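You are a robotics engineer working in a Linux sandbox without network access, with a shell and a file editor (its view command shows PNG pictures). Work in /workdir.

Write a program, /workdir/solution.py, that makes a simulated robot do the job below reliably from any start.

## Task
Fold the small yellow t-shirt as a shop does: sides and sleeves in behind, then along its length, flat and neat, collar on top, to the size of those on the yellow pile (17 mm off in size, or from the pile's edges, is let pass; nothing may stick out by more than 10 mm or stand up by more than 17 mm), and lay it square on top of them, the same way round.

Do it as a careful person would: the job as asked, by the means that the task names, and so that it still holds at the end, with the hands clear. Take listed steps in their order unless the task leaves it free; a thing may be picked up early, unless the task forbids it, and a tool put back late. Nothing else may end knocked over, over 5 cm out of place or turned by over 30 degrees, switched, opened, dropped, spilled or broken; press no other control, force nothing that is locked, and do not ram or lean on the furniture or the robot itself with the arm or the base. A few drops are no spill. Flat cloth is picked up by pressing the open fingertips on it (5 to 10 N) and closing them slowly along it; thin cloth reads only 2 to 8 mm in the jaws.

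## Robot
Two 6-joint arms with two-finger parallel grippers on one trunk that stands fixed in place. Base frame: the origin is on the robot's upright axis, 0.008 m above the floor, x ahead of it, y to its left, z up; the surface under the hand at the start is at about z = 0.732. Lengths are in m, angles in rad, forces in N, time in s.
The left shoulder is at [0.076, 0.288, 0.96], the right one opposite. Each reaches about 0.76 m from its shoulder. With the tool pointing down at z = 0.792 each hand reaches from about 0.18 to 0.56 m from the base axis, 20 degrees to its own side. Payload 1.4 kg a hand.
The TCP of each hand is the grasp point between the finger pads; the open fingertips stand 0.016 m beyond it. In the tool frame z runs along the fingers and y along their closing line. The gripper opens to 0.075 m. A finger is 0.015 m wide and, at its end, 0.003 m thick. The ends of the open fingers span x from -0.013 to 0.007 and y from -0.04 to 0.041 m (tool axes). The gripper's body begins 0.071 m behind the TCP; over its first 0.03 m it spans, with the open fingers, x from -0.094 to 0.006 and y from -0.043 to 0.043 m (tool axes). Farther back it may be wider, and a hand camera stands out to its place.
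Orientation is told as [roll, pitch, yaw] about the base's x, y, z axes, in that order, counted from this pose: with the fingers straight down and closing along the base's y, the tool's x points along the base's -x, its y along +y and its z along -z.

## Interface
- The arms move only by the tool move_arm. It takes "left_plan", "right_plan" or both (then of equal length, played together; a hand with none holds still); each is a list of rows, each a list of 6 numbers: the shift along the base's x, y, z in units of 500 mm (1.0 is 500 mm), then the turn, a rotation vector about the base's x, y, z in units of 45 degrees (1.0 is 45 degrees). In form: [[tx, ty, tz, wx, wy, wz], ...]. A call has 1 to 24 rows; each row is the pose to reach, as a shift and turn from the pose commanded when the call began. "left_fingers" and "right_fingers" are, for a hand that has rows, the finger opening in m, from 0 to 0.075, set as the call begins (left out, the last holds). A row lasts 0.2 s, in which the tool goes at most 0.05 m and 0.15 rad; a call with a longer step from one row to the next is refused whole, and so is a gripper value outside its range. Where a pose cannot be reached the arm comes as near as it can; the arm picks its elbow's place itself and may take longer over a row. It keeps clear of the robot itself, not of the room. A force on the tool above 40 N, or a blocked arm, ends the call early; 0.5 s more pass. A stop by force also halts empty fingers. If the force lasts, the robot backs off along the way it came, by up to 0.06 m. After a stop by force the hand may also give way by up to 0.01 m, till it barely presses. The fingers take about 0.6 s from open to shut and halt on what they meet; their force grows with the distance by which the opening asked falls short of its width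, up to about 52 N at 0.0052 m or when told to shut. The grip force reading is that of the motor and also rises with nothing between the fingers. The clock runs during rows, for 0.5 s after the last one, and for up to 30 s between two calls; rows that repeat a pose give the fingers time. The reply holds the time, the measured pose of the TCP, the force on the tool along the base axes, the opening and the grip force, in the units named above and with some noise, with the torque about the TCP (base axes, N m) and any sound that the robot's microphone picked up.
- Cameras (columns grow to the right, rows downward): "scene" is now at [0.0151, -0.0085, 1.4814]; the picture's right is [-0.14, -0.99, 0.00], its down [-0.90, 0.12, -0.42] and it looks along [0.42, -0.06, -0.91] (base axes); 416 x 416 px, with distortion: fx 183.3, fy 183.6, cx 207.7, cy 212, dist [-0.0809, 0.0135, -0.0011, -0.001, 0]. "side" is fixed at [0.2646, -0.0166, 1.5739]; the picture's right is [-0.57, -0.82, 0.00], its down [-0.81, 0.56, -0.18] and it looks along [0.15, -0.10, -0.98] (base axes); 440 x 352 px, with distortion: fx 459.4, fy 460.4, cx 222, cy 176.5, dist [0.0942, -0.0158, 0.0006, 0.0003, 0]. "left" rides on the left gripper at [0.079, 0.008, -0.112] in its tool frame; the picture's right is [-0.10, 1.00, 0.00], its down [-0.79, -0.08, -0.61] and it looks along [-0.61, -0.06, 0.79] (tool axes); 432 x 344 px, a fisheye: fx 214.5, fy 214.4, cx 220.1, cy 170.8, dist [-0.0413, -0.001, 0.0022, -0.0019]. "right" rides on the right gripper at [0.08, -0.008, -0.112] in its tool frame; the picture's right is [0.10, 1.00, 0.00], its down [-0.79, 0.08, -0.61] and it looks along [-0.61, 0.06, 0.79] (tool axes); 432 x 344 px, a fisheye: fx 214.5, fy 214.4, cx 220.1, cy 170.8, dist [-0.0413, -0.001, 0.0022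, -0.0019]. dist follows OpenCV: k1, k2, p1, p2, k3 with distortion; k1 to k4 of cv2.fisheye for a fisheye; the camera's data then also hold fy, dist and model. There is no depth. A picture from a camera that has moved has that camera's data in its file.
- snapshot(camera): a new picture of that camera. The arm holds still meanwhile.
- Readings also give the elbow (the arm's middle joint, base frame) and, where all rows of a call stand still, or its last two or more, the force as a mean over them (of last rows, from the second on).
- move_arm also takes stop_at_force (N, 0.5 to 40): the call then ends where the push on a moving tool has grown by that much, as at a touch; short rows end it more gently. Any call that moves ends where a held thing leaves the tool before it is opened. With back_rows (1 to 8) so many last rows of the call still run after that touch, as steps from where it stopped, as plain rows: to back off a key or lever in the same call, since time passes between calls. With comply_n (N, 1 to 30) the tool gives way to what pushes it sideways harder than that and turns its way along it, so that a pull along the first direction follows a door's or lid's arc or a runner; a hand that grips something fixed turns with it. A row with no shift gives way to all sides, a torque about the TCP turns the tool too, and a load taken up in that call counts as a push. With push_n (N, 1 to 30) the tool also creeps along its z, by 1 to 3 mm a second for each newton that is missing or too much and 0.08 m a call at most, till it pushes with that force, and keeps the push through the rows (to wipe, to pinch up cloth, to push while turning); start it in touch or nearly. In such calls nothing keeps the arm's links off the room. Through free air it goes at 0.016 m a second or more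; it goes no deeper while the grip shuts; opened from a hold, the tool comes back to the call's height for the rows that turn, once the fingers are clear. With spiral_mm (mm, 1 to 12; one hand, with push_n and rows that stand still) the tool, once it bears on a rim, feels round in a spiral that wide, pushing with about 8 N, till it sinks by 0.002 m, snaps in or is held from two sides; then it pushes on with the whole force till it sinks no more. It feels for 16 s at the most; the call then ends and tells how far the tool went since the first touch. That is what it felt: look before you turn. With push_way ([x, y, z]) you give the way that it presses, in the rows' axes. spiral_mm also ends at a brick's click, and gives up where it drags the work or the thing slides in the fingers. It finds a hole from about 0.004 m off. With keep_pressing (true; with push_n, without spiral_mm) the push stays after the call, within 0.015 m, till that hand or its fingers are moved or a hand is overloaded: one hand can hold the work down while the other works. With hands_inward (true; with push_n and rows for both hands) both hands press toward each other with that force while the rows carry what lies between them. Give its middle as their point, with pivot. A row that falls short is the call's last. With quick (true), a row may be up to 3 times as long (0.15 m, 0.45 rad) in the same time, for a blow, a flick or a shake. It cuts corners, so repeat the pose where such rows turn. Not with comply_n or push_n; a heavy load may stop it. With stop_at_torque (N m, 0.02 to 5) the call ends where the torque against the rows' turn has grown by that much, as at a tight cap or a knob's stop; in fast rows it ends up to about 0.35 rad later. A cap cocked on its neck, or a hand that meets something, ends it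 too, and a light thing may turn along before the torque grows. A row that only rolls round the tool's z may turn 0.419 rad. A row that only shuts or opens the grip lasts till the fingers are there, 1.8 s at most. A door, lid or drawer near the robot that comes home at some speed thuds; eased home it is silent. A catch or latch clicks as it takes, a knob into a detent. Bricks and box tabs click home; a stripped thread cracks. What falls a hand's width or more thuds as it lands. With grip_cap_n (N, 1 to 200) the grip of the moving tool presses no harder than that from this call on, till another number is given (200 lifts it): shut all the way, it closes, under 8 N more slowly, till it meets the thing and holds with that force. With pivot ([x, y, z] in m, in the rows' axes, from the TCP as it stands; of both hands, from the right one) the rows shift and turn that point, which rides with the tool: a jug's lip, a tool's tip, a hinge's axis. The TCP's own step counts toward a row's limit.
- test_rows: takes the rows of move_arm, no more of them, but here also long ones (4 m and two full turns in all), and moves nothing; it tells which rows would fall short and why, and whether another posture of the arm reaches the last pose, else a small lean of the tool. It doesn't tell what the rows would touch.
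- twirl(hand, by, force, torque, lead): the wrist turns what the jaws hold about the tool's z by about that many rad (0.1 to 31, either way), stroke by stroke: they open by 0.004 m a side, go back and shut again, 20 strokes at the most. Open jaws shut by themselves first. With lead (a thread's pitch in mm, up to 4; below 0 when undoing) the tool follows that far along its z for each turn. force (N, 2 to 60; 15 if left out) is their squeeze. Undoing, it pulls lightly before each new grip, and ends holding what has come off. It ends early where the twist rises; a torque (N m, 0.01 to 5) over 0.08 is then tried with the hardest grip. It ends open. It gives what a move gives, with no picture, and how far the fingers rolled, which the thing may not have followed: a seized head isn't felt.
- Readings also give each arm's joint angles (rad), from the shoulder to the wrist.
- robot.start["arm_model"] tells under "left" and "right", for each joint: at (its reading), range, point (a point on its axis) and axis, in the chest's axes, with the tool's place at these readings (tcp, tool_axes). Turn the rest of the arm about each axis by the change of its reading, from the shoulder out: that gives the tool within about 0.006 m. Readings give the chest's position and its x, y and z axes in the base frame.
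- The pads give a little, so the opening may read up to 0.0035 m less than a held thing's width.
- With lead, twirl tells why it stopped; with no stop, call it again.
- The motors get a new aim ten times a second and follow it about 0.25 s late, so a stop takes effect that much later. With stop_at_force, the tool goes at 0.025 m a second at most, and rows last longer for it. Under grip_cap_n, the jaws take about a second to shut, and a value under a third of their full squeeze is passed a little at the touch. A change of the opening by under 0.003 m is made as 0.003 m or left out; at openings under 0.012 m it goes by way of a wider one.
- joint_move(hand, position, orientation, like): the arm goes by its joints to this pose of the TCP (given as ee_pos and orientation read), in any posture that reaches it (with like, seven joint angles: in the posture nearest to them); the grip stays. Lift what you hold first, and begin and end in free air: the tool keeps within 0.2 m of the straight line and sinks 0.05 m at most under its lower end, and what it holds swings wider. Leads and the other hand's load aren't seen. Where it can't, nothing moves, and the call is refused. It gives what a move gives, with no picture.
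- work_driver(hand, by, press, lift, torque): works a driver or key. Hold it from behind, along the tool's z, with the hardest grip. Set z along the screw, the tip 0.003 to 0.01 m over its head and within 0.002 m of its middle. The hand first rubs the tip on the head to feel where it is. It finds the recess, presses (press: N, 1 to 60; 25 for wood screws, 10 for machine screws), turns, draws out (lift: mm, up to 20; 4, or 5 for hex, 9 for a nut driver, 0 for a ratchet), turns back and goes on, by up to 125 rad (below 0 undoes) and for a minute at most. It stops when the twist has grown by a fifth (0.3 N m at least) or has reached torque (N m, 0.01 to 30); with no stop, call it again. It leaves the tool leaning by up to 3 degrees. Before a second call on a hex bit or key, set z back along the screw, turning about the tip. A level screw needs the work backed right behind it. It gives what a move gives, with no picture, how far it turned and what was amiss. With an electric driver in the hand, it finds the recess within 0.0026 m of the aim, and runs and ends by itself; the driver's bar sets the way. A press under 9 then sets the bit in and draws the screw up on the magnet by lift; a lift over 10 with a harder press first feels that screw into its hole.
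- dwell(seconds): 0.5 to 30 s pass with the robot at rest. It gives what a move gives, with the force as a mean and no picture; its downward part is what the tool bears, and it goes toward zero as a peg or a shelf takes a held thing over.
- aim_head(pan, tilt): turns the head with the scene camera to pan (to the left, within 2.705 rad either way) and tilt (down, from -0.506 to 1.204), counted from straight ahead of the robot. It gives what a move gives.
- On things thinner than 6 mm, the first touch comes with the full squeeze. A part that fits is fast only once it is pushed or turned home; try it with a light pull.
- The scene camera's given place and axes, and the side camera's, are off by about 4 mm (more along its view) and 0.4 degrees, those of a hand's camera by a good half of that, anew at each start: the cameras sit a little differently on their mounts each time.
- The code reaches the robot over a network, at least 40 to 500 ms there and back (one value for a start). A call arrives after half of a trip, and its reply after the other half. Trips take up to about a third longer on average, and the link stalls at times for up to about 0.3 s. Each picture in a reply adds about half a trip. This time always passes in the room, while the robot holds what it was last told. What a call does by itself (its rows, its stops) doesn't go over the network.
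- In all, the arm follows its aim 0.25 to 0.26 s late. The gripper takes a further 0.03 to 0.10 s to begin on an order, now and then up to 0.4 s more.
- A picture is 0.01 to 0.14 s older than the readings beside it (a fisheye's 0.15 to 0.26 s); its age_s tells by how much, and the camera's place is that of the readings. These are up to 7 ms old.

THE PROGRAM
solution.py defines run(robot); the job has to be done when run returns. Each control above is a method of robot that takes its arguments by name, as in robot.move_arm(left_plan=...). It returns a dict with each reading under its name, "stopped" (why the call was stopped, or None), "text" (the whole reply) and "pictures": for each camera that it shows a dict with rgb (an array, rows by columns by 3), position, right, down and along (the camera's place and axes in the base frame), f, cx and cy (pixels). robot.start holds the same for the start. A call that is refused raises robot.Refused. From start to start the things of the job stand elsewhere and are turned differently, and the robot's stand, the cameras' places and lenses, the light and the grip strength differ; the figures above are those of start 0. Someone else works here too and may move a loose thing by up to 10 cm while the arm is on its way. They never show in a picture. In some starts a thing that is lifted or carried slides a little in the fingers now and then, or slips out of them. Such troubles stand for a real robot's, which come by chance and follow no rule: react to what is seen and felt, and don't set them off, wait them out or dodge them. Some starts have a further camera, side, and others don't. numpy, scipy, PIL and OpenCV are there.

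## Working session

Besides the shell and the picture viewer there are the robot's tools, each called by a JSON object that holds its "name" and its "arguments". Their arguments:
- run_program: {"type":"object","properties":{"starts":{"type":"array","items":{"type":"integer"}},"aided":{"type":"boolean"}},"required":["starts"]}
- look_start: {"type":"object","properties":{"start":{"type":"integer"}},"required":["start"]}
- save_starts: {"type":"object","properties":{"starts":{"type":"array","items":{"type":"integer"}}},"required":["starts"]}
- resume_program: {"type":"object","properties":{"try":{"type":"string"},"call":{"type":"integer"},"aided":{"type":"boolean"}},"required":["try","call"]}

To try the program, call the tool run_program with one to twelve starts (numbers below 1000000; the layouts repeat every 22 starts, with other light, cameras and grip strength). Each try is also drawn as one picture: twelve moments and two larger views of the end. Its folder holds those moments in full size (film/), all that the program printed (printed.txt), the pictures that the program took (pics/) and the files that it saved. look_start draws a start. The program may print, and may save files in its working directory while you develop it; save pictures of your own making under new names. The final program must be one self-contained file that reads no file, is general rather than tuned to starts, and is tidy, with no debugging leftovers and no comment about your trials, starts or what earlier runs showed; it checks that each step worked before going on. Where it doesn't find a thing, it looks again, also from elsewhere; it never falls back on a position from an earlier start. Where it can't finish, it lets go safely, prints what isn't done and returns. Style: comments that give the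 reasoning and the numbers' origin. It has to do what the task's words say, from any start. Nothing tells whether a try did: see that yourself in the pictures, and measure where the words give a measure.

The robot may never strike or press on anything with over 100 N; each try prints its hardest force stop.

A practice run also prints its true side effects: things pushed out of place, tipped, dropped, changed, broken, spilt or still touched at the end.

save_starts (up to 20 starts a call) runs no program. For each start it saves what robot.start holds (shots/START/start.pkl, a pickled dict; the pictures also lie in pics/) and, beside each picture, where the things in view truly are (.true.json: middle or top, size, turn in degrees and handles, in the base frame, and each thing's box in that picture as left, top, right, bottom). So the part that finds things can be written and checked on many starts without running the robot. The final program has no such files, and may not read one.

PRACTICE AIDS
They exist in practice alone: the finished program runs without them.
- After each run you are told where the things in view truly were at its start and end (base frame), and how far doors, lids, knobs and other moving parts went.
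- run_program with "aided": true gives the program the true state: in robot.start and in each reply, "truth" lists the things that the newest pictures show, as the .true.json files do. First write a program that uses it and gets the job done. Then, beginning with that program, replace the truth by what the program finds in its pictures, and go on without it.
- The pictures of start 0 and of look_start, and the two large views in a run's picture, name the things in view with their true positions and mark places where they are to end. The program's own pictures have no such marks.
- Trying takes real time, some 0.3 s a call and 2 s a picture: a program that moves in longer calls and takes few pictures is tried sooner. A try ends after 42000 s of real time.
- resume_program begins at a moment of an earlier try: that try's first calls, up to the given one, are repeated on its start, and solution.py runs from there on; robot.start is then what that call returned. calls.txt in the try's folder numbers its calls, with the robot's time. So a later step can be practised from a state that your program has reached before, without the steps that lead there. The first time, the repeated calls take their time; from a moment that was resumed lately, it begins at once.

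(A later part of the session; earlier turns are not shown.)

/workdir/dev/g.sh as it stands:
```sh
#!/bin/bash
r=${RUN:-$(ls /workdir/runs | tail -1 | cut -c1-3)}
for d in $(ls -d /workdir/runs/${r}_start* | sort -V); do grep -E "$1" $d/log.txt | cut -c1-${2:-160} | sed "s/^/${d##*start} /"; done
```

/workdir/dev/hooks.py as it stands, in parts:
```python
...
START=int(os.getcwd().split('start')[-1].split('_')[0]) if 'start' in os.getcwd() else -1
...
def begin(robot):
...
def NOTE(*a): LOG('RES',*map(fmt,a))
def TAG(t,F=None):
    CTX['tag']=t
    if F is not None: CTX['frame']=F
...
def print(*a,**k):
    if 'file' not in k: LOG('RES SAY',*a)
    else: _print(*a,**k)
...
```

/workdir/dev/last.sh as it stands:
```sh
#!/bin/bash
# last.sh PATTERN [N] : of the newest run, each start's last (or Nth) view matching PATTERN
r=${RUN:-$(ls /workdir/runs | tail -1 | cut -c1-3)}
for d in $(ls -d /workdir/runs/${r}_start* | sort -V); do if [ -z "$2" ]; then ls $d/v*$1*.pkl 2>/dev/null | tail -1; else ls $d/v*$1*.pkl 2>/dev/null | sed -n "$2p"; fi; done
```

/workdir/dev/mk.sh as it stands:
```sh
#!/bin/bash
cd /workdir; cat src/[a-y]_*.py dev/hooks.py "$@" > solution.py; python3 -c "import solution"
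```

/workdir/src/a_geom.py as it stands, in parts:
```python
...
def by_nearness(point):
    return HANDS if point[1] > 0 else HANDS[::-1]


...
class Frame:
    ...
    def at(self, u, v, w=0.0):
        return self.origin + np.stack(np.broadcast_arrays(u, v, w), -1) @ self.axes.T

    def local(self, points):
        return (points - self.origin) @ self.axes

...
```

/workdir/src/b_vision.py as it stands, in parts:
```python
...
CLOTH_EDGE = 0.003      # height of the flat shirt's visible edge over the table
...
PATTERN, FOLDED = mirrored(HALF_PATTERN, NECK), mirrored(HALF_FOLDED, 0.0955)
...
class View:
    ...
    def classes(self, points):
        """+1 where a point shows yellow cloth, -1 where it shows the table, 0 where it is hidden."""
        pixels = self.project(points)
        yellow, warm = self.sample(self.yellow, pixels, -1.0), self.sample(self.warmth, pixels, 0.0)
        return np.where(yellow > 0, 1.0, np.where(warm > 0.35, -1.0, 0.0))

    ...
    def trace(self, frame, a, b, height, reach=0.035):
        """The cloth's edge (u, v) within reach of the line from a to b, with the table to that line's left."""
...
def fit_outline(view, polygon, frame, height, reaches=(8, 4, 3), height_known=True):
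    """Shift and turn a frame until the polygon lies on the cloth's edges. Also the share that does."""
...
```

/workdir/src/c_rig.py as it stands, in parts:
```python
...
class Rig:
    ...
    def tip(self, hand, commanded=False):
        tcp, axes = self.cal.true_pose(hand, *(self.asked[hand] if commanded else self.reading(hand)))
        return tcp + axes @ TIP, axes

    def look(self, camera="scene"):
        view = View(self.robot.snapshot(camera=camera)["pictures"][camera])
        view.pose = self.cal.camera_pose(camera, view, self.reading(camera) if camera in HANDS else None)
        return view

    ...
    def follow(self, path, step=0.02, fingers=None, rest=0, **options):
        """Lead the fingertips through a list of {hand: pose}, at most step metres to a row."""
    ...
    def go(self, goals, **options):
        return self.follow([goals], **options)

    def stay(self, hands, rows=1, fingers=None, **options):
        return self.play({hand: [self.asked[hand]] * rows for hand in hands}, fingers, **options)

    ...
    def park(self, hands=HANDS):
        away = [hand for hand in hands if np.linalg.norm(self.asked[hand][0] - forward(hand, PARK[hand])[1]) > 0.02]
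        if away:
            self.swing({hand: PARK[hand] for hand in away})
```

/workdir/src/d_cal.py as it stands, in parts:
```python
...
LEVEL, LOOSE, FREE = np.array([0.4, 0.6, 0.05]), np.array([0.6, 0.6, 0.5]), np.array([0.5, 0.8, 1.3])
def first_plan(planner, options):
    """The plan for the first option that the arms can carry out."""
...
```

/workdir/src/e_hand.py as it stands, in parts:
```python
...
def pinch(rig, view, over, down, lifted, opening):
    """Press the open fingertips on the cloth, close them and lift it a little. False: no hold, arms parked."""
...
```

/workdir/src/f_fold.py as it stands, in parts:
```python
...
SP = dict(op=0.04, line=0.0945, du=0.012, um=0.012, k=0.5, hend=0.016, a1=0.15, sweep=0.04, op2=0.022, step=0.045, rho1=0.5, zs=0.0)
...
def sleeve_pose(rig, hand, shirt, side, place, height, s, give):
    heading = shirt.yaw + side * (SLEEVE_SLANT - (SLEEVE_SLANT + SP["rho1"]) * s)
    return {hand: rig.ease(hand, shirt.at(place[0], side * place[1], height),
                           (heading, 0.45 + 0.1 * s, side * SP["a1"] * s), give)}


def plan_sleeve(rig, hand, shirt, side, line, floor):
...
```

```bash
cd /workdir && ls dev; cat dev/p4.py | head -220
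```

```text
base.py
calan.py
calan2.py
calan3.py
caltest.py
cam.py
col.py
colfit.py
crop.py
dbg.py
e1.py
e2.py
e3.py
e4.py
e5.py
e6.py
e7.py
e8.py
edge.py
env.py
feas.py
g.sh
hooks.py
kin.py
kin0.py
last.sh
lay.py
ld.py
mk.sh
mont.py
p1.py
p2.py
p3.py
p4.py
plate.py
stack.sh
t1.py
t2.py
tips.py
tmpl.py
top.py
tops.sh
v.py
vw.py
x0.py
x1.py
x2.py
x3.py
x4.py
SBASE.update(t=0.7,du=0.014,um=0.010)
def between(A,B,s): return Frame(*(A.origin+(B.origin-A.origin)*s),A.yaw+(B.yaw-A.yaw)*s)
def shove(rig,A,B,spots,op,z,push=4,step=0.015):
    H=list(spots); D=dict(push_n=push,push_way=[0,0,-1]); n=2+int(abs(B.yaw-A.yaw)/0.12)
    def at(s,z,give=np.array([0.02,0.7,0.02])): F=between(A,B,s); return {h:rig.ease(h,F.at(u,v,z),(F.yaw+hd,p,0),give) for h,(u,v,hd,p) in spots.items()}
    path=[at(s,z) for s in np.linspace(0,1,n+1)]
    tag('tover'); rig.travel(at(0,0.08,FREE),fingers=op); rig.go(path[0])
    tag('tpress'); rig.stay(H,8,**D)
    tag('shove'); r=rig.follow({h:[p[h] for p in path[1:]] for h in H},step=step,rest=1,**D); rig.resync(H); tag('tup'); rig.go(at(1,0.08)); rig.resync(H); rig.park(H)
    if r: LOG('RES shove',r)
def measure_strip(view,F):
    G,w=strip_frame(view,F); G,w=strip_frame(view,G); e=view.trace(G,(0,-0.075),(0,0.075),0.006); G=G.moved(np.median(e[abs(e[:,1])>0.04,0]),0)
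    far=view.trace(G,(0.435,0.025),(0.435,-0.025),0.006)
    LOG('RES strip',(w*1e3).round(),'moved',(F.local(G.origin)[:2]*1e3).round(),'%.1f'%np.degrees(G.yaw-F.yaw),'neck',np.median(far[:,0]).round(3)); CTX['frame']=G
    return G,w
CBASE=dict(inset=0.02,op=0.04,out=0.004,h0=1.1,h1=1.9,pitch=0.65,k=0.35,a1=0.2,hend=0.028,sweep=0.03,uend=0.012,op2=0.022,step=0.045,a0=0.0,spread=0.0,slide=2)
def collar_fold(rig,G,w,V):
    P=dict(CBASE,**V); H=HANDS; b=P['op']/2-P['out']; v=w/2-P['inset']; u0=0.437-b*np.sin(P['h0']); d=(u0-P['uend'])/2
    def both(s,dz=0.0,du=0.0,give=RELEASE,dv=0.0):
        g=(1-np.cos(np.pi*s))/2
        return {h:rig.ease(h,G.at(u0-2*d*g+du,SIDE[h]*(v+dv+P['spread']*s),P['k']*d*np.sin(np.pi*s)+P['hend']*s+dz),(G.yaw-SIDE[h]*(P['h0']+(P['h1']-P['h0'])*min(1,2*s)),P['pitch'],SIDE[h]*(-P['a1']*s+P['a0']*(1-s))),give) for h in H}
    def path(l): return {h:[p[h] for p in l] for h in H}
    pl=[both(0,0.07,dv=0.02,give=FREE),both(0,0.012,give=np.array([0.3,0.3,0.05])),both(0.08,0.015)]; arc=path([both(s) for s in np.linspace(0.2,1,12)])
    away=path([both(1,z,-P['sweep']*np.sin(P['h1']),dv=-P['sweep']*np.cos(P['h1'])) for z in (0,0.03)])
    tag('cover'); rig.travel(pl[0],fingers=P['op']); r=rig.go(pl[1])
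    tag('cpress'); g=pinch(rig,H,3)
    tag('clift'); rig.go(pl[2],step=0.015); rig.resync(H)
    tag('cend'); r=r or rig.follow(arc,step=P['step']); rig.look('right')
    tag('copen'); rig.stay(H,1,fingers=P['op2'])
    tag('caway'); r=r or rig.follow(away,step=0.012)
    tag('cpark'); rig.go(both(1,0.1,0.04,FREE,0.03),step=0.03); rig.park(H)
    CTX['frame']=G.moved(0.315,0,np.pi); view=rig.look(); C,size=blob_rect(view,G.moved(0.1,0,np.pi))
    LOG('RES fold',V,'gap',g,'size',(size*1e3).round(),'at',(G.local(C.origin)[:2]*1e3).round(),r or ''); return C,size
DBASE=dict(a=0.3,op=0.05,out=0.008,h=0.05,u=0.0,vend=-0.073,push=4,gap=0.24,turn=1)
def side_drag(rig,C,size,pile,P):
    h='right'; a=P['a']; b=P['op']/2*np.cos(a)-P['out']; low=P['op']/2*np.sin(a); give=np.array([0.15,0.7,0.1]); v=-size[1]/2+b
    def at(F,v,z): return rig.ease(h,F.at(P['u'],v,z),(F.yaw,0,a),give)
    tag('sover'); rig.travel({h:at(C,v,0.09)},fingers=P['op']); rig.go({h:at(C,v,low+0.012)})
    tag('spress'); g=pinch(rig,[h],3)
    tag('slift'); rig.go({h:at(C,v,0.03)}); rig.resync([h]); CTX['frame']=pile.moved(-0.22,0)
    tag('son'); r=rig.follow({h:[at(pile,0.14,P['h']*0.5),at(pile,0.08,P['h']),at(pile,0.03,P['h']),at(pile,-0.04,0.025),at(pile,P['vend'],0.015)]},step=0.02); rig.look(h)
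    tag('sopen'); rig.stay([h],1,fingers=0.03); rig.follow({h:[at(pile,P['vend']-0.03,0.015),at(pile,P['vend']-0.03,0.08)]},step=0.015); LOG('RES drag',g,r or '')
def top_look(rig,C,name):
    tag(name); CTX['frame']=C.moved(-0.22,0); A=Frame(*C.origin,0.0)
    rig.travel({'right':rig.ease('right',A.at(0.02,0.02,0.21),(np.pi/2,0,-0.3),FREE) if C.origin[1]>-0.3 else above(rig,Frame(*C.origin,wrap(2*C.yaw)/2))},fingers=OPEN); return rig.look('right')
def get_pile(robot,rig,F):
    import sys; sys.path.insert(0,'/workdir/dev'); S,Pl=pickle.load(open('/workdir/state/lay.pkl','rb'))[START%22]; S=Frame(*S)
    return Frame(*F.at(*S.local(np.array(Pl[:3]))),Pl[3])
def main(robot):
    rig,F=begin(robot); V=VAR[START]; pile=get_pile(robot,rig,F)
    view=side_fold(rig,F,-1,V[0]); F2,share=fit_outline(view,PATTERN[:12],F,CLOTH_EDGE)
    view=side_fold(rig,F2,1,V[0],extra=0.006); G,w=measure_strip(view,F2); P=dict(CBASE,**V[1])
    if P['slide']:
        B=Frame(0.61,0,G.origin[2],G.yaw+P.get('dyaw',0)).moved(-0.42,0)
        shove(rig,G,B,{h:(0.16,SIDE[h]*0.062,-SIDE[h]*np.pi/2,0.65) for h in HANDS} if P['slide']==2 else {'right':(0.22,0,0.0,0.0)},OPEN,0.012); G,w=measure_strip(rig.look(),B)
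    C,size=collar_fold(rig,G,w[1],V[1]); top_look(rig,C,'packet')
    D=dict(DBASE,**V[2]); B=pile.moved(0,D['gap']); B=Frame(*B.origin[:2],C.origin[2],C.yaw+D['turn']*((D['turn']*(B.yaw-C.yaw))%(2*np.pi)))
    mid=np.arctan2(*((C.origin+B.origin)/2-shoulder('right'))[1::-1]); LOG('RES turn',round(B.yaw-C.yaw,2))
    shove(rig,C,B,{'right':(0,0,mid-(C.yaw+B.yaw)/2,0.0)},OPEN,0.015,D['push'])
    C,size=blob_rect(top_look(rig,B,'twisted'),B); C=Frame(*C.origin,wrap(C.yaw)); LOG('RES twisted',(B.local(C.origin)[:2]*1e3).round(),'%.1f'%np.degrees(wrap(C.yaw-B.yaw)),(size*1e3).round())
    side_drag(rig,C,size,pile,D); top_look(rig,pile,'laid'); rig.park(['right']); rig.face(pile.origin); rig.look()
```

```bash
cd /workdir && cat dev/p3.py | head -70; W=135 python3 dev/top.py $(dev/last.sh strip 1)
```

```text
DOWNWARD=dict(push_n=5,push_way=[0,0,-1])
GRASP,RELEASE,FREE=np.array([0.4,0.6,0.05]),np.array([0.6,0.6,0.5]),np.array([0.5,0.8,1.3])
SBASE=dict(t=0.55,beta=0.45,op=0.04,out=0.004,a1=0.15,op2=0.022,sweep=0.04,hend=0.016,um=0.012,du=0.012,k=0.5,rho=0.55,rho1=0.5,line=0.106,swap=False)
def plan_side(rig,F,side,h,P,extra=0.0):
    rho=P['rho']; line=P['line']; u,v=np.array([0.247,0.204])+P['t']*np.array([0.091,0.058])
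    b=P['op']/2-P['out']; u+=b*np.sin(rho); v-=b*np.cos(rho); d=v-line
    def pose(s,dz=0.0,f=0.0):
        th=np.pi*s; g=(1-np.cos(th))/2; din=f*P['sweep']
        return rig.ease(h,F.at(u-din*np.sin(P['rho1'])+P['um']*np.interp(g,[0,0.4,0.88,1],[0,0,1,0])+P['du']*g,side*(line+d*np.cos(th)-din*np.cos(P['rho1'])),P['k']*d*np.sin(th)+(P['hend']+extra)*s+dz),
            (F.yaw+side*(rho-(rho+P['rho1'])*s),P['beta']+0.1*s,side*P['a1']*s),GRASP if s==0 and dz<0.02 else RELEASE if dz<0.04 else FREE)
    return dict(over=pose(0,0.07),down=pose(0,0.008),lift=pose(0.1,0.012),arc=[pose(s) for s in np.linspace(0.2,1,14)],away=[pose(1,0,1),pose(1,0.03,1)],up=pose(1,0.08))
def pinch(rig,H,rows=2):
    rig.stay(H,5,**DOWNWARD); rig.stay(H,rows,fingers=0,**DOWNWARD); g=[round(rig.gap(h)*1e3,1) for h in H]; rig.resync(H); return g
def side_fold(rig,F,side,V,extra=0.0):
    P=dict(SBASE,**V); h='left' if (side>0)!=P['swap'] else 'right'
    try: pl=plan_side(rig,F,side,h,P,extra)
    except Trouble: h=OTHER[h]; pl=plan_side(rig,F,side,h,P,extra)
    tag('over'); rig.travel({h:pl['over']},fingers=P['op']); r0=rig.go({h:pl['down']})
    tag('press'); g=pinch(rig,[h])
    tag('lift'); rig.go({h:pl['lift']},step=0.015); rig.resync([h])
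    tag('end'); r=rig.follow({h:pl['arc']},step=0.045)
    tag('open'); rig.stay([h],1,fingers=P['op2'])
    tag('away'); r2=rig.follow({h:pl['away']},step=0.012)
    tag('park'); rig.go({h:pl['up']},step=0.03); rig.park([h]); view=rig.look()
    e=view.trace(F,*[(0.02,side*0.093),(0.40,side*0.093)][::side],0.008)
    LOG('RES',side,h,V,'gap',g,'edge',edge_at(e,side),r0 or '',r or '',r2 or '')
    return view
def edge_at(e,side,us=(0.04,0.13,0.22,0.31,0.38)): return [int(round(side*1e3*np.median(e[abs(e[:,0]-u)<0.02,1]))) if (abs(e[:,0]-u)<0.02).any() else 0 for u in us]
def strip_frame(view,F,u0=0.02,u1=0.40,z=0.008):
    L=view.trace(F,(u0,0.093),(u1,0.093),z); R=view.trace(F,(u1,-0.093),(u0,-0.093),z)
    l,r=np.polyfit(*L.T,1),np.polyfit(*R.T,1); m=(l+r)/2
    return F.moved(0,m[1],np.arctan(m[0])),np.polyval(l-r,[u0,u1])
LBASE=dict(inset=0.024,op=0.04,out=0.004,pitch=0.65,drag=0.24,k=0.75,a1=0.2,hend=0.025,sweep=0.04,uend=0.41,spread=0.0,op2=0.022)
def length_pose(rig,h,G,P,u,z,lean=0.0,give=RELEASE,dv=0.0): return rig.ease(h,G.at(u,SIDE[h]*(P['v']+dv),z),(G.yaw-SIDE[h]*np.pi/2,P['pitch'],SIDE[h]*lean),give)
def length_fold(rig,F,hem,V):
    P=dict(LBASE,**V); H=HANDS; b=P['op']/2-P['out']; P['v']=hem/2-P['inset']
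    def both(*a,**k): return {h:length_pose(rig,h,a[0],P,*a[1:],**k) for h in H}
    def path(l): return {h:[p[h] for p in l] for h in H}
    tag('lover'); rig.travel(both(F,b+0.03,0.08,dv=0.03),fingers=P['op'])
    r0=rig.follow(path([both(F,b,0.03),both(F,b,0.012,give=GRASP)]))
    tag('lpress'); g=pinch(rig,H,3)
    tag('llift'); rig.go(both(F,b+0.005,0.035),step=0.015); rig.resync(H)
    uend=P['uend']-b; d=(uend-b)/2; back=max(0,F.at(b,np.array([-1,1])*P['v'])[:,0].min()-0.235); P['v']+=P['spread']
    tag('ldrag'); r0=r0 or rig.follow(path([both(F,b+0.005-back,0.035+back),both(F,b+0.005-back,P['drag']),both(F,b+0.06-back,0.17)]),step=0.03)
    view=rig.look(); e=view.trace(F,(0.3-back,0.025),(0.3-back,-0.025),0.006); far=np.median(e[:,0])
    G=F.moved(far-0.4355,0); LOG('RES dragged',round(far-0.4355+back,3),len(e))
    tag('lend'); r=rig.follow(path([both(G,b+d-d*np.cos(np.pi*s),P['k']*d*np.sin(np.pi*s)+P['hend']*s,P['a1']*max(0,s-0.4)/0.6) for s in np.linspace(0.55,1,10)]),step=0.045); rig.look('right')
    tag('lopen'); rig.stay(H,1,fingers=P['op2'])
    tag('laway'); r2=rig.follow(path([both(G,uend+P['sweep'],P['hend']+z,P['a1']) for z in (0,0.03)]),step=0.012)
    tag('lpark'); rig.go(both(G,uend,0.11,P['a1'],dv=0.03),step=0.03); rig.park(H); view=rig.look()
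    G,w=strip_frame(view,G,0.25,0.40,0.012); e=view.trace(G,(0.22,-0.06),(0.22,0.06),0.012,14); u=np.median(e[:,0]); far=view.trace(G,(0.44,0.085),(0.44,-0.085),0.015,14)
    LOG('RES len',V,'gap',g,'w',(w*1e3).round(),'fold',round(u,3),'skew %.1f'%np.degrees(np.polyfit(e[:,1],e[:,0],1)[0]),'far',np.percentile(far[:,0],[10,50,100]).round(3),r0 or '',r or '',r2 or '')
    return G.moved(u,0)
PBASE=dict(a0=0.3,op=0.04,out=0.006,over=0.06,a1=0.3,hend=0.025,sweep=0.03,L=0.22,op2=0.03,pw=1.25,uend=-0.1,flat=0.0)
def plan_place(rig,G,pile,P):
    h='right'; a=P['a0']; b=P['op']/2*np.cos(a)-P['out']; low=P['op']/2*np.sin(a)
    y0,y1=G.yaw+np.pi/2,pile.yaw-np.pi/2; ue=P['uend']; give=np.array([0.2,0.7,1.3])
    u0=ue+P['L']+P['over']-0.02; top=pile.at(u0,0,P['L']+0.01); hub=np.array([0.32,-0.25,top[2]]); up=G.at(b+0.02,0,0.23)
    pick=[rig.ease(h,G.at(u,0,z),(y0,0,-a),g) for u,z,g in ((b,0.09,RELEASE),(b,low+0.012,np.array([0.1,0.7,0.1])),(b+0.005,0.05,give))]
    path=[rig.ease(h,G.at(b+0.02,0,z),(y0,0,-a),give) for z in (0.1,0.15,0.19,0.23)]
    path+=[rig.ease(h,up+(hub-up)*s,(y0*(1-s),0,-a*(1-s)),give) for s in np.linspace(0,1,7)[1:]]
    path+=[rig.ease(h,hub+(top-hub)*s**2,(y1*min(1,1.3*s),0,0.7*s**2),give) for s in np.linspace(0,1,9)[1:]]
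    u1=ue+P['flat']
    lay=[rig.ease(h,pile.at(u0+(u1-u0)*s,0,P['hend']+(P['L']-P['hend'])*(1-s**P['pw'])),(y1,0,0.7+(P['a1']-0.7)*s),give) for s in np.linspace(0,1,16)[1:]]
    if P['flat']: lay+=[rig.ease(h,pile.at(u,0,P['hend']),(y1,0,P['a1']),give) for u in np.linspace(u1,ue,5)[1:]]
    away=[rig.ease(h,pile.at(ue-P['sweep'],0,P['hend']+z),(y1,0,P['a1']*f),give) for z,f in ((0.0,0.5),(0.06,0))]+[rig.ease(h,pile.at(-0.05,0,0.13),(y1,0,0),give)]
    return pick,path,lay,away
def above(rig,pile): return rig.ease('right',pile.at(0.03,-0.02,0.21),(pile.yaw-np.pi/2,0,0.4),FREE)
def place(rig,G,pile,V):
    P=dict(PBASE,**V); h='right'; pick,path,lay,away=plan_place(rig,G,pile,P)
```

View /tmp/a.png

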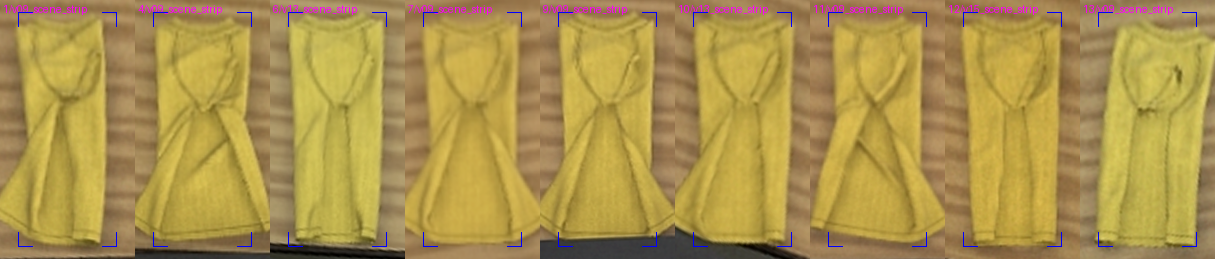

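```bash
cd /workdir && cat > dev/s1.py <<'EOF'
def disturbed(*a): return False
def profile(view,F,side,us=(0.02,0.05,0.12,0.22,0.32,0.39)):
    vs=np.arange(0.04,0.2,0.002); out=[]
    for u in us:
        c=view.classes(F.at(u,side*vs,0.005)); k=np.nonzero(c<0)[0]
        out.append(vs[k[0]]*1e3 if len(k) and k[0]>0 and c[k[0]-1]>0 else 0)
    return np.array(out)
def arc_of(rig,hand,F,side,held,P,floor):
    low=floor+SP['hend']; travel=2*(held[1]-P['line']); out=[]
    for s in np.linspace(0.15,1,P['n']):
        o=(1-np.cos(np.pi*s))/2
        p=held+[np.interp(o,[0,0.35,0.65,0.9,1],[0,P['ua'],P['ub'],P['uc'],P['uc']]),-(travel+P['ov'])*o]
        out.append(sleeve_pose(rig,hand,F,side,p,P['h']*np.sin(np.pi*s)+(low+0.005)*s,s,LOOSE))
    end=held+[P['du'],-travel]
    out+=[sleeve_pose(rig,hand,F,side,p+(end-p)*f,low,1,LOOSE) for f in (0.5,1)]
    return out,end
def draw(rng):
    return dict(line=0.094,du=0.018,n=int(rng.choice([7,14])),ua=rng.choice([-0.035,-0.015,0.005]),ub=rng.choice([-0.025,-0.005,0.015]),uc=rng.choice([0.015,0.03]),h=rng.choice([0.035,0.06]),ov=rng.choice([0,0.025]))
def main(robot):
    rig,F=begin(robot); rng=np.random.default_rng(START+SEED); outline=PATTERN
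    for side,floor in ((-1,0.0),(1,0.006)):
        view=rig.look(); F,_=fit_outline(view,outline,F,CLOTH_EDGE); TAG('side',F)
        take,_,_=first_plan(lambda hand: plan_sleeve(rig,hand,F,side,0.094,floor),by_nearness([0,side])); hand,=take[0]
        if not pinch(rig,view,*take,SP['op']): return
        for k in range(NT):
            TAG('open',F); view=rig.look(); F,share=fit_outline(view,outline,F,CLOTH_EDGE,(12,8,4,3)); flat=profile(view,F,side,(0.02,0.12))
            if k==0: held=F.local(rig.tip(hand)[0])[:2]*[1,side]
            P=draw(rng); arc,end=arc_of(rig,hand,F,side,held,P,floor); TAG('strip',F)
            rig.follow(arc,step=0.1,quick=True); view=rig.look()
            NOTE('T',side,k,P['n'],np.array([P[x] for x in('ua','ub','uc','h','ov')])*1e3,flat,profile(view,F,side),(F.local(rig.tip(hand)[0])*[1,side,1]-[*end,0])*1e3)
            if k<NT-1:
                rig.follow([sleeve_pose(rig,hand,F,side,held+(end-held)*(1-np.cos(np.pi*s))/2+[0.01*np.sin(np.pi*s),0.004],0.08*np.sin(np.pi*s)+0.018,s,LOOSE) for s in np.linspace(0.85,0,8)],step=0.1,quick=True)
        off=end-SP['sweep']*np.array([np.sin(SP['rho1']),np.cos(SP['rho1'])]); low=floor+SP['hend']
        rig.stay([hand],fingers=SP['op2']); rig.follow([sleeve_pose(rig,hand,F,side,off,low+z,1,LOOSE) for z in (0,0.03)],step=0.012); rig.go(sleeve_pose(rig,hand,F,side,end,0.1,1,FREE),step=0.03); rig.park()
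        TAG('strip_park'); view=rig.look(); NOTE('E',side,profile(view,F,side))
        if side<0:
            F,_=fit_outline(view,PATTERN[:13],F,CLOTH_EDGE); edge=view.trace(F,(0.41,-0.09),(0.01,-0.09),CLOTH_EDGE); outline=np.vstack([PATTERN[:13],edge[::6],[(-0.002,edge[-1,1])]])
SEED=1000; NT=3
EOF
dev/mk.sh dev/s1.py
```

```text
(no output)
```

{"name": "run_program", "arguments": {"starts": [0,4,7,9,11,13,15,19,41,63,85,107]}}

```text
start 0: the program ran to its end; ended at 102 s after 50 calls; force stops 0; side effects: none; picture: runs/030_start0/film.png
truly, at the start (base frame, m): small yellow t-shirt middle [0.489, -0.038, 0.734], its own corners (two of the hem, then the upper outer ends) [[0.285, -0.237, 0.733], [0.235, 0.092, 0.734], [0.564, 0.229, 0.735], [0.641, -0.27, 0.735]], the middle of its top edge [0.689, -0.007, 0.733], 100% lying open; folded yellow t-shirt middle [0.349, -0.512, 0.763], turned -117.0 degrees; folded yellow t-shirt middle [0.358, -0.51, 0.742], turned -119.0 degrees
truly, at the end (base frame, m): small yellow t-shirt middle [0.497, -0.034, 0.741], its own corners (two of the hem, then the upper outer ends) [[0.307, -0.084, 0.746], [0.293, -0.024, 0.737], [0.617, -0.079, 0.761], [0.608, 0.02, 0.748]], the middle of its top edge [0.69, 0.001, 0.733], 43% lying open; folded yellow t-shirt middle [0.349, -0.512, 0.763], turned -117.0 degrees; folded yellow t-shirt middle [0.358, -0.51, 0.742], turned -119.0 degrees

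start 4: the program ran to its end; ended at 98 s after 50 calls; force stops 0; side effects: none; picture: runs/030_start4/film.png
truly, at the start (base frame, m): small yellow t-shirt middle [0.431, -0.02, 0.745], its own corners (two of the hem, then the upper outer ends) [[0.196, -0.182, 0.744], [0.203, 0.151, 0.744], [0.55, 0.229, 0.744], [0.54, -0.275, 0.745]], the middle of its top edge [0.634, -0.025, 0.744], 100% lying open; folded yellow t-shirt middle [0.369, -0.49, 0.773], turned -87.0 degrees; folded yellow t-shirt middle [0.381, -0.483, 0.752], turned -90.0 degrees
truly, at the end (base frame, m): small yellow t-shirt middle [0.44, -0.022, 0.751], its own corners (two of the hem, then the upper outer ends) [[0.223, -0.067, 0.748], [0.231, 0.03, 0.748], [0.555, -0.075, 0.769], [0.567, 0.018, 0.759]], the middle of its top edge [0.635, -0.015, 0.744], 45% lying open; folded yellow t-shirt middle [0.369, -0.49, 0.773], turned -87.0 degrees; folded yellow t-shirt middle [0.381, -0.483, 0.752], turned -90.0 degrees

start 7: the program ran to its end; ended at 18 s after 10 calls; force stops 0; side effects: ww tee is still touched; picture: runs/030_start7/film.png
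truly, at the start (base frame, m): small yellow t-shirt middle [0.46, 0.137, 0.745], its own corners (two of the hem, then the upper outer ends) [[0.234, -0.038, 0.745], [0.221, 0.295, 0.745], [0.564, 0.394, 0.746], [0.584, -0.11, 0.746]], the middle of its top edge [0.662, 0.145, 0.745], 100% lying open; folded yellow t-shirt middle [0.431, -0.325, 0.774], turned -55.0 degrees; folded yellow t-shirt middle [0.437, -0.315, 0.753], turned -57.0 degrees
truly, at the end (base frame, m): small yellow t-shirt middle [0.46, 0.125, 0.746], its own corners (two of the hem, then the upper outer ends) [[0.234, -0.041, 0.745], [0.23, 0.292, 0.745], [0.58, 0.375, 0.745], [0.568, -0.116, 0.754]], the middle of its top edge [0.659, 0.119, 0.745], 100% lying open; folded yellow t-shirt middle [0.437, -0.315, 0.753], turned -57.0 degrees; folded yellow t-shirt middle [0.431, -0.325, 0.774], turned -55.0 degrees; ear plug box middle [0.93, -0.261, 0.773], turned -74.0 degrees

start 9: the program ran to its end; ended at 93 s after 49 calls; force stops 0; side effects: none; picture: runs/030_start9/film.png
truly, at the start (base frame, m): small yellow t-shirt middle [0.408, 0.053, 0.738], its own corners (two of the hem, then the upper outer ends) [[0.171, -0.105, 0.737], [0.183, 0.227, 0.737], [0.532, 0.301, 0.738], [0.513, -0.203, 0.738]], the middle of its top edge [0.611, 0.045, 0.737], 100% lying open; folded yellow t-shirt middle [0.388, -0.402, 0.766], turned -98.0 degrees; folded yellow t-shirt middle [0.398, -0.404, 0.745], turned -101.0 degrees
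truly, at the end (base frame, m): small yellow t-shirt middle [0.416, 0.044, 0.744], its own corners (two of the hem, then the upper outer ends) [[0.191, -0.012, 0.743], [0.217, 0.095, 0.741], [0.532, -0.019, 0.759], [0.549, 0.044, 0.753]], the middle of its top edge [0.61, 0.046, 0.737], 47% lying open; folded yellow t-shirt middle [0.388, -0.402, 0.766], turned -98.0 degrees; folded yellow t-shirt middle [0.398, -0.404, 0.745], turned -101.0 degrees

start 11: the program ran to its end; ended at 84 s after 50 calls; force stops 0; side effects: none; picture: runs/030_start11/film.png
truly, at the start (base frame, m): small yellow t-shirt middle [0.441, -0.026, 0.735], its own corners (two of the hem, then the upper outer ends) [[0.208, -0.191, 0.735], [0.211, 0.142, 0.735], [0.558, 0.225, 0.736], [0.554, -0.279, 0.736]], the middle of its top edge [0.644, -0.028, 0.735], 100% lying open; folded yellow t-shirt middle [0.302, -0.443, 0.764], turned -85.0 degrees; folded yellow t-shirt middle [0.314, -0.433, 0.743], turned -88.0 degrees
truly, at the end (base frame, m): small yellow t-shirt middle [0.452, -0.026, 0.742], its own corners (two of the hem, then the upper outer ends) [[0.266, -0.034, 0.749], [0.254, 0.002, 0.739], [0.569, -0.099, 0.761], [0.576, 0.024, 0.75]], the middle of its top edge [0.648, -0.029, 0.735], 45% lying open; folded yellow t-shirt middle [0.302, -0.443, 0.764], turned -85.0 degrees; folded yellow t-shirt middle [0.314, -0.433, 0.743], turned -88.0 degrees

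start 13: the program ran to its end; ended at 101 s after 50 calls; force stops 0; side effects: none; picture: runs/030_start13/film.png
truly, at the start (base frame, m): small yellow t-shirt middle [0.483, -0.062, 0.75], its own corners (two of the hem, then the upper outer ends) [[0.211, -0.15, 0.75], [0.313, 0.167, 0.75], [0.669, 0.144, 0.751], [0.515, -0.337, 0.751]], the middle of its top edge [0.676, -0.124, 0.75], 100% lying open; folded yellow t-shirt middle [0.396, -0.555, 0.779], turned -128.0 degrees; folded yellow t-shirt middle [0.405, -0.553, 0.758], turned -131.0 degrees
truly, at the end (base frame, m): small yellow t-shirt middle [0.488, -0.064, 0.757], its own corners (two of the hem, then the upper outer ends) [[0.271, -0.047, 0.769], [0.313, 0.056, 0.754], [0.574, -0.155, 0.764], [0.61, -0.103, 0.762]], the middle of its top edge [0.666, -0.131, 0.75], 46% lying open; folded yellow t-shirt middle [0.396, -0.555, 0.779], turned -128.0 degrees; folded yellow t-shirt middle [0.405, -0.553, 0.758], turned -131.0 degrees

start 15: the program ran to its end; ended at 68 s after 37 calls; force stops 0; side effects: ww tee is still touched; picture: runs/030_start15/film.png
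truly, at the start (base frame, m): small yellow t-shirt middle [0.507, -0.111, 0.736], its own corners (two of the hem, then the upper outer ends) [[0.248, -0.232, 0.735], [0.31, 0.096, 0.735], [0.667, 0.115, 0.736], [0.572, -0.381, 0.736]], the middle of its top edge [0.706, -0.149, 0.735], 100% lying open; folded yellow t-shirt middle [0.356, -0.585, 0.764], turned -126.0 degrees; folded yellow t-shirt middle [0.365, -0.582, 0.743], turned -129.0 degrees
truly, at the end (base frame, m): small yellow t-shirt middle [0.518, -0.091, 0.74], its own corners (two of the hem, then the upper outer ends) [[0.343, -0.08, 0.75], [0.328, 0.083, 0.746], [0.665, 0.095, 0.739], [0.641, -0.125, 0.755]], the middle of its top edge [0.7, -0.166, 0.735], 74% lying open; folded yellow t-shirt middle [0.356, -0.585, 0.764], turned -126.0 degrees; face mask box middle [0.965, 0.194, 0.778], turned -100.0 degrees; folded yellow t-shirt middle [0.365, -0.582, 0.743], turned -129.0 degrees; hair net box middle [0.979, 0.268, 0.771], turned -102.0 degrees; heel strap box middle [0.992, 0.341, 0.763], turned -98.0 degrees

start 19: the program ran to its end; ended at 98 s after 50 calls; force stops 0; side effects: none; picture: runs/030_start19/film.png
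truly, at the start (base frame, m): small yellow t-shirt middle [0.449, -0.004, 0.744], its own corners (two of the hem, then the upper outer ends) [[0.207, -0.155, 0.743], [0.229, 0.178, 0.744], [0.58, 0.24, 0.744], [0.546, -0.263, 0.744]], the middle of its top edge [0.651, -0.017, 0.743], 100% lying open
truly, at the end (base frame, m): small yellow t-shirt middle [0.457, 0.001, 0.751], its own corners (two of the hem, then the upper outer ends) [[0.231, -0.046, 0.747], [0.258, 0.051, 0.747], [0.577, -0.06, 0.765], [0.589, 0.007, 0.751]], the middle of its top edge [0.653, -0.006, 0.743], 45% lying open; folded yellow t-shirt middle [0.341, -0.481, 0.773], turned -123.0 degrees; folded yellow t-shirt middle [0.351, -0.478, 0.752], turned -126.0 degrees

start 41: the program ran to its end; ended at 87 s after 50 calls; force stops 0; side effects: none; picture: runs/030_start41/film.png
truly, at the start (base frame, m): small yellow t-shirt middle [0.449, -0.004, 0.751], its own corners (two of the hem, then the upper outer ends) [[0.207, -0.155, 0.75], [0.229, 0.178, 0.751], [0.58, 0.24, 0.751], [0.546, -0.263, 0.751]], the middle of its top edge [0.651, -0.017, 0.75], 100% lying open; folded yellow t-shirt middle [0.341, -0.481, 0.78], turned -123.0 degrees; folded yellow t-shirt middle [0.351, -0.478, 0.759], turned -126.0 degrees
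truly, at the end (base frame, m): small yellow t-shirt middle [0.461, 0.0, 0.758], its own corners (two of the hem, then the upper outer ends) [[0.274, -0.004, 0.766], [0.287, -0.002, 0.758], [0.569, -0.069, 0.775], [0.59, 0.053, 0.76]], the middle of its top edge [0.653, -0.005, 0.75], 45% lying open; folded yellow t-shirt middle [0.341, -0.481, 0.78], turned -123.0 degrees; folded yellow t-shirt middle [0.351, -0.478, 0.759], turned -126.0 degrees

start 63: the program ran to its end; ended at 80 s after 50 calls; force stops 0; side effects: none; picture: runs/030_start63/film.png
truly, at the start (base frame, m): small yellow t-shirt middle [0.449, -0.004, 0.745], its own corners (two of the hem, then the upper outer ends) [[0.207, -0.155, 0.744], [0.229, 0.178, 0.745], [0.58, 0.24, 0.745], [0.546, -0.263, 0.745]], the middle of its top edge [0.651, -0.017, 0.744], 100% lying open; folded yellow t-shirt middle [0.341, -0.481, 0.774], turned -123.0 degrees; folded yellow t-shirt middle [0.351, -0.478, 0.752], turned -126.0 degrees
truly, at the end (base frame, m): small yellow t-shirt middle [0.46, -0.003, 0.751], its own corners (two of the hem, then the upper outer ends) [[0.237, -0.056, 0.76], [0.279, 0.011, 0.759], [0.574, -0.078, 0.769], [0.576, 0.055, 0.76]], the middle of its top edge [0.656, -0.019, 0.744], 46% lying open; folded yellow t-shirt middle [0.341, -0.481, 0.774], turned -123.0 degrees; folded yellow t-shirt middle [0.351, -0.478, 0.752], turned -126.0 degrees

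start 85: the program ran to its end; ended at 88 s after 50 calls; force stops 0; side effects: none; picture: runs/030_start85/film.png
truly, at the start (base frame, m): small yellow t-shirt middle [0.449, -0.004, 0.741], its own corners (two of the hem, then the upper outer ends) [[0.207, -0.155, 0.741], [0.229, 0.178, 0.741], [0.58, 0.24, 0.742], [0.546, -0.263, 0.742]], the middle of its top edge [0.651, -0.017, 0.741], 100% lying open; folded yellow t-shirt middle [0.341, -0.481, 0.77], turned -123.0 degrees; folded yellow t-shirt middle [0.351, -0.478, 0.749], turned -126.0 degrees
truly, at the end (base frame, m): small yellow t-shirt middle [0.461, -0.007, 0.749], its own corners (two of the hem, then the upper outer ends) [[0.244, -0.044, 0.753], [0.267, 0.035, 0.745], [0.572, -0.075, 0.769], [0.598, -0.004, 0.75]], the middle of its top edge [0.653, -0.011, 0.741], 42% lying open; folded yellow t-shirt middle [0.341, -0.481, 0.77], turned -123.0 degrees; folded yellow t-shirt middle [0.351, -0.478, 0.749], turned -126.0 degrees

start 107: the program ran to its end; ended at 80 s after 50 calls; force stops 0; side effects: none; picture: runs/030_start107/film.png
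truly, at the start (base frame, m): small yellow t-shirt middle [0.449, -0.004, 0.738], its own corners (two of the hem, then the upper outer ends) [[0.207, -0.155, 0.737], [0.229, 0.178, 0.737], [0.58, 0.24, 0.738], [0.546, -0.263, 0.738]], the middle of its top edge [0.651, -0.017, 0.737], 100% lying open; folded yellow t-shirt middle [0.341, -0.481, 0.766], turned -123.0 degrees; folded yellow t-shirt middle [0.351, -0.478, 0.745], turned -126.0 degrees
truly, at the end (base frame, m): small yellow t-shirt middle [0.458, -0.014, 0.745], its own corners (two of the hem, then the upper outer ends) [[0.271, -0.008, 0.752], [0.262, 0.03, 0.741], [0.57, -0.083, 0.763], [0.586, -0.023, 0.748]], the middle of its top edge [0.652, -0.02, 0.737], 43% lying open; folded yellow t-shirt middle [0.341, -0.481, 0.766], turned -123.0 degrees; folded yellow t-shirt middle [0.351, -0.478, 0.745], turned -126.0 degrees
```

```bash
cd /workdir; dev/g.sh 'RES' 170 | sed 's/RES //'
```

```text
0 T -1 0 7 [-15 15 30 60 0] [168 168] [82 82 82 84 84 0] [0 2 19]
0 T -1 1 7 [-35 -5 30 35 0] [92 120] [76 80 78 82 86 0] [-1 3 18]
0 T -1 2 7 [-35 -25 30 35 25] [92 118] [58 62 68 70 74 0] [-2 1 18]
0 E -1 [58 60 68 72 76 80]
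0 T 1 0 7 [5 15 30 60 0] [168 168] [82 84 84 84 0 0] [0 2 22]
0 T 1 1 14 [-35 -5 30 35 25] [98 126] [64 64 74 76 0 0] [0 2 23]
0 T 1 2 7 [-35 -5 15 60 25] [98 124] [76 80 78 78 46 0] [2 -1 24]
0 E 1 [78 80 78 78 76 78]
4 T -1 0 14 [-35 -25 15 35 0] [170 168] [82 84 82 82 86 0] [-1 2 17]
4 T -1 1 14 [-15 -5 30 60 25] [104 132] [48 52 58 70 74 0] [1 1 17]
4 T -1 2 7 [-35 15 30 35 0] [120 140] [62 66 72 80 80 60] [1 2 16]
4 E -1 [64 66 72 80 86 88]
4 T 1 0 7 [5 -5 30 60 0] [170 170] [88 88 86 86 90 0] [0 3 22]
4 T 1 1 7 [-35 -5 15 35 0] [122 136] [98 94 90 88 90 0] [0 1 24]
4 T 1 2 7 [5 -5 30 60 25] [124 136] [80 80 78 76 80 0] [0 1 22]
4 E 1 [80 80 78 76 80 84]
7 FAIL Trouble("the right hand can't reach [0.58 0.18 0.76]") | run:1123 main:1155 arc_of:1140 sleeve_pose:821 ease:577
9 T -1 0 14 [-35 -5 15 35 0] [50 168] [0 86 84 82 84 0] [0 2 18]
9 T -1 1 14 [-35 15 30 60 25] [44 140] [0 50 58 66 72 0] [0 1 18]
9 T -1 2 14 [-15 -25 15 35 0] [48 148] [0 82 84 84 84 0] [0 1 19]
9 E -1 [0 84 84 84 86 90]
9 T 1 0 14 [-35 15 30 60 0] [168 168] [72 74 76 78 84 0] [0 3 23]
9 T 1 1 7 [5 -5 15 35 0] [116 136] [86 88 90 86 86 0] [-1 3 24]
9 T 1 2 14 [-15 -25 30 35 0] [118 134] [72 76 78 78 84 0] [1 2 23]
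9 E 1 [72 76 78 78 84 90]
11 T -1 0 7 [-35 -25 30 35 0] [168 168] [72 74 78 84 88 0] [0 3 16]
11 T -1 1 14 [-35 -25 15 35 0] [82 114] [72 78 80 84 84 0] [0 3 16]
11 T -1 2 14 [-15 -5 30 35 25] [82 116] [48 52 62 72 76 0] [0 2 16]
11 E -1 [48 52 62 72 76 82]
11 T 1 0 7 [-15 -25 15 60 0] [168 168] [88 88 84 86 84 0] [-2 3 23]
11 T 1 1 14 [-15 15 30 60 0] [108 132] [56 60 70 76 84 0] [1 1 24]
11 T 1 2 14 [5 -5 15 60 0] [112 136] [80 80 84 86 84 0] [0 2 24]
11 E 1 [80 82 86 86 88 90]
13 T -1 0 7 [5 -5 15 60 25] [168 168] [84 84 86 84 82 76] [0 2 16]
13 T -1 1 14 [-15 -5 30 60 0] [164 166] [72 74 80 86 86 86] [1 2 15]
13 T -1 2 7 [-15 15 30 35 25] [154 160] [60 64 72 74 80 80] [1 1 15]
13 E -1 [62 64 72 76 78 84]
13 T 1 0 7 [-15 15 15 60 0] [168 170] [118 114 108 52 0 0] [-6 -1 18]
13 T 1 1 14 [5 -25 30 60 25] [168 170] [90 90 88 56 0 0] [-4 -1 19]
13 T 1 2 7 [5 -5 30 35 25] [98 116] [90 96 96 48 0 0] [-3 -2 19]
13 E 1 [92 96 96 88 88 86]
15 T -1 0 14 [-15 -25 30 35 25] [168 168] [56 62 68 72 78 60] [1 1 17]
15 T -1 1 7 [-35 15 15 60 0] [70 108] [66 76 82 86 88 84] [1 3 18]
15 T -1 2 7 [-15 -25 30 60 0] [72 110] [64 72 76 84 84 84] [2 1 17]
15 E -1 [62 72 76 84 88 90]
15 T 1 0 14 [-35 -5 15 35 0] [168 170] [102 98 98 42 0 0] [0 2 23]
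15 FAIL Trouble("the left hand can't reach [ 0.61 -0.21  0.76]") | run:1123 main:1155 arc_of:1140 sleeve_pose:821 ease:577
19 T -1 0 7 [-35 -25 15 35 0] [168 168] [88 86 84 84 88 0] [-1 3 17]
19 T -1 1 14 [5 -5 15 35 25] [158 166] [80 80 80 78 76 0] [1 3 16]
19 T -1 2 14 [-35 15 15 35 25] [158 164] [74 74 74 74 74 0] [1 2 16]
19 E -1 [74 74 74 72 74 78]
19 T 1 0 14 [-15 15 30 35 0] [168 168] [78 76 78 82 84 0] [0 3 22]
19 T 1 1 7 [-35 -5 15 60 25] [100 124] [76 76 74 74 80 0] [-1 2 21]
19 T 1 2 7 [-35 -25 30 35 0] [104 124] [74 76 76 78 84 0] [1 2 24]
19 E 1 [78 80 82 86 90 94]
41 T -1 0 14 [5 -25 15 35 25] [168 168] [82 82 82 80 80 0] [0 2 16]
41 T -1 1 7 [-15 -25 30 60 25] [82 112] [48 52 64 72 80 0] [0 1 16]
41 T -1 2 7 [5 15 30 35 25] [82 114] [50 54 66 72 78 0] [1 2 17]
41 E -1 [52 56 66 72 76 84]
41 T 1 0 14 [-35 -25 30 35 25] [168 170] [74 76 74 72 80 0] [1 2 23]
41 T 1 1 7 [-35 -25 30 60 25] [78 108] [72 78 76 76 80 0] [0 2 23]
41 T 1 2 14 [-15 -25 30 60 0] [78 108] [78 84 94 88 88 0] [2 3 24]
41 E 1 [78 84 94 88 90 94]
63 T -1 0 7 [5 -5 30 60 0] [168 168] [60 62 70 78 88 0] [2 1 16]
63 T -1 1 7 [5 15 15 35 25] [154 162] [70 70 72 74 76 0] [0 0 15]
63 T -1 2 14 [5 15 15 35 25] [154 162] [70 70 74 72 78 0] [0 0 16]
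63 E -1 [70 70 74 74 76 82]
63 T 1 0 7 [5 -25 15 60 25] [168 168] [76 76 74 74 78 0] [0 3 22]
63 T 1 1 14 [5 15 30 60 25] [86 118] [50 54 64 72 78 0] [0 2 23]
63 T 1 2 14 [-15 15 15 35 0] [84 116] [74 80 80 84 86 0] [1 3 24]
63 E 1 [76 82 84 86 88 92]
85 T -1 0 14 [5 -5 15 60 25] [166 168] [74 74 74 74 72 0] [0 1 16]
85 T -1 1 14 [-15 -25 30 35 0] [156 164] [66 68 72 78 82 0] [2 1 16]
85 T -1 2 14 [-15 -25 30 35 25] [138 150] [60 60 68 72 74 0] [1 1 17]
85 E -1 [60 62 68 72 74 82]
85 T 1 0 7 [-15 -25 30 35 0] [168 168] [74 74 74 78 84 0] [1 2 22]
85 T 1 1 7 [-35 -25 15 60 25] [92 120] [70 74 74 74 78 0] [0 2 21]
85 T 1 2 7 [-15 -25 30 35 25] [88 118] [62 64 70 74 78 0] [-1 1 22]
85 E 1 [62 64 70 74 78 84]
107 T -1 0 14 [5 -5 30 35 0] [166 168] [72 74 78 82 84 0] [1 3 17]
107 T -1 1 7 [-15 15 30 60 25] [80 116] [50 52 62 72 74 0] [0 1 18]
107 T -1 2 7 [5 -25 30 60 0] [84 116] [58 62 70 78 82 0] [1 2 16]
107 E -1 [58 64 70 78 84 90]
107 T 1 0 14 [-15 -5 30 35 0] [168 168] [74 74 76 82 86 0] [0 3 22]
107 T 1 1 7 [5 15 30 35 0] [104 126] [78 78 80 84 86 0] [1 2 22]
107 T 1 2 7 [-35 -25 15 35 25] [104 126] [78 78 76 74 78 0] [-1 0 22]
107 E 1 [78 78 78 74 78 84]
```

```bash
cd /workdir && export RUN=029; ls runs/029_start6/*.pkl runs/029_start12/*.pkl | cut -d/ -f3 | tr '\n' ' '; W=170 python3 dev/top.py runs/029_start6/v*{cend,turn,packet,laid}.pkl / runs/029_start12/v*{cend,turn}.pkl runs/025_start{63,107}/v*{packet,laid}.pkl; python3 -c "
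from PIL import Image
a=Image.open('/tmp/a.png'); print(a.size)"
```

```text
v01_scene_pile.pkl v02_right_pile.pkl v03_scene_pile.pkl v04_scene_side.pkl v05_scene_side.pkl v06_scene_side.pkl v07_scene_side.pkl v08_scene_side.pkl v09_scene_side.pkl v10_scene_side.pkl v11_scene_side.pkl v12_scene_side.pkl v13_scene_side2.pkl v14_scene_side2.pkl v15_scene_strip.pkl v16_scene_len.pkl v17_scene_len.pkl v18_scene_cend.pkl v19_scene_turn.pkl v20_scene_turn.pkl v21_scene_turn.pkl v22_scene_turn.pkl v23_scene_turn.pkl v24_scene_turn.pkl v25_scene_turn.pkl v26_scene_turn.pkl v27_scene_turn.pkl v28_scene_turn.pkl v29_scene_turn.pkl v30_scene_turn.pkl v01_scene_pile.pkl v02_right_pile.pkl v03_scene_pile.pkl v04_scene_side.pkl v05_scene_side.pkl v06_scene_side.pkl v07_scene_side.pkl v08_scene_side.pkl v09_scene_side.pkl v10_scene_side.pkl v11_scene_side2.pkl v12_scene_side2.pkl v13_scene_strip.pkl v14_scene_len.pkl v15_scene_strip.pkl v16_scene_len.pkl v17_scene_len.pkl v18_scene_cend.pkl v19_scene_turn.pkl v20_scene_turn.pkl v21_scene_turn.pkl v22_scene_turn.pkl v23_scene_turn.pkl v24_right_packet.pkl v25_scene_packet.pkl v26_right_laid.pkl v27_scene_laid.pkl (3230, 392)
```

```bash
cd /workdir && W=200 python3 dev/top.py runs/029_start6/v{18,19,24,26}*.pkl runs/029_start12/v{18,19}*.pkl / runs/025_start{63,107}/v*{packet,twisted,laid}.pkl
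```

```text
(no output)
```

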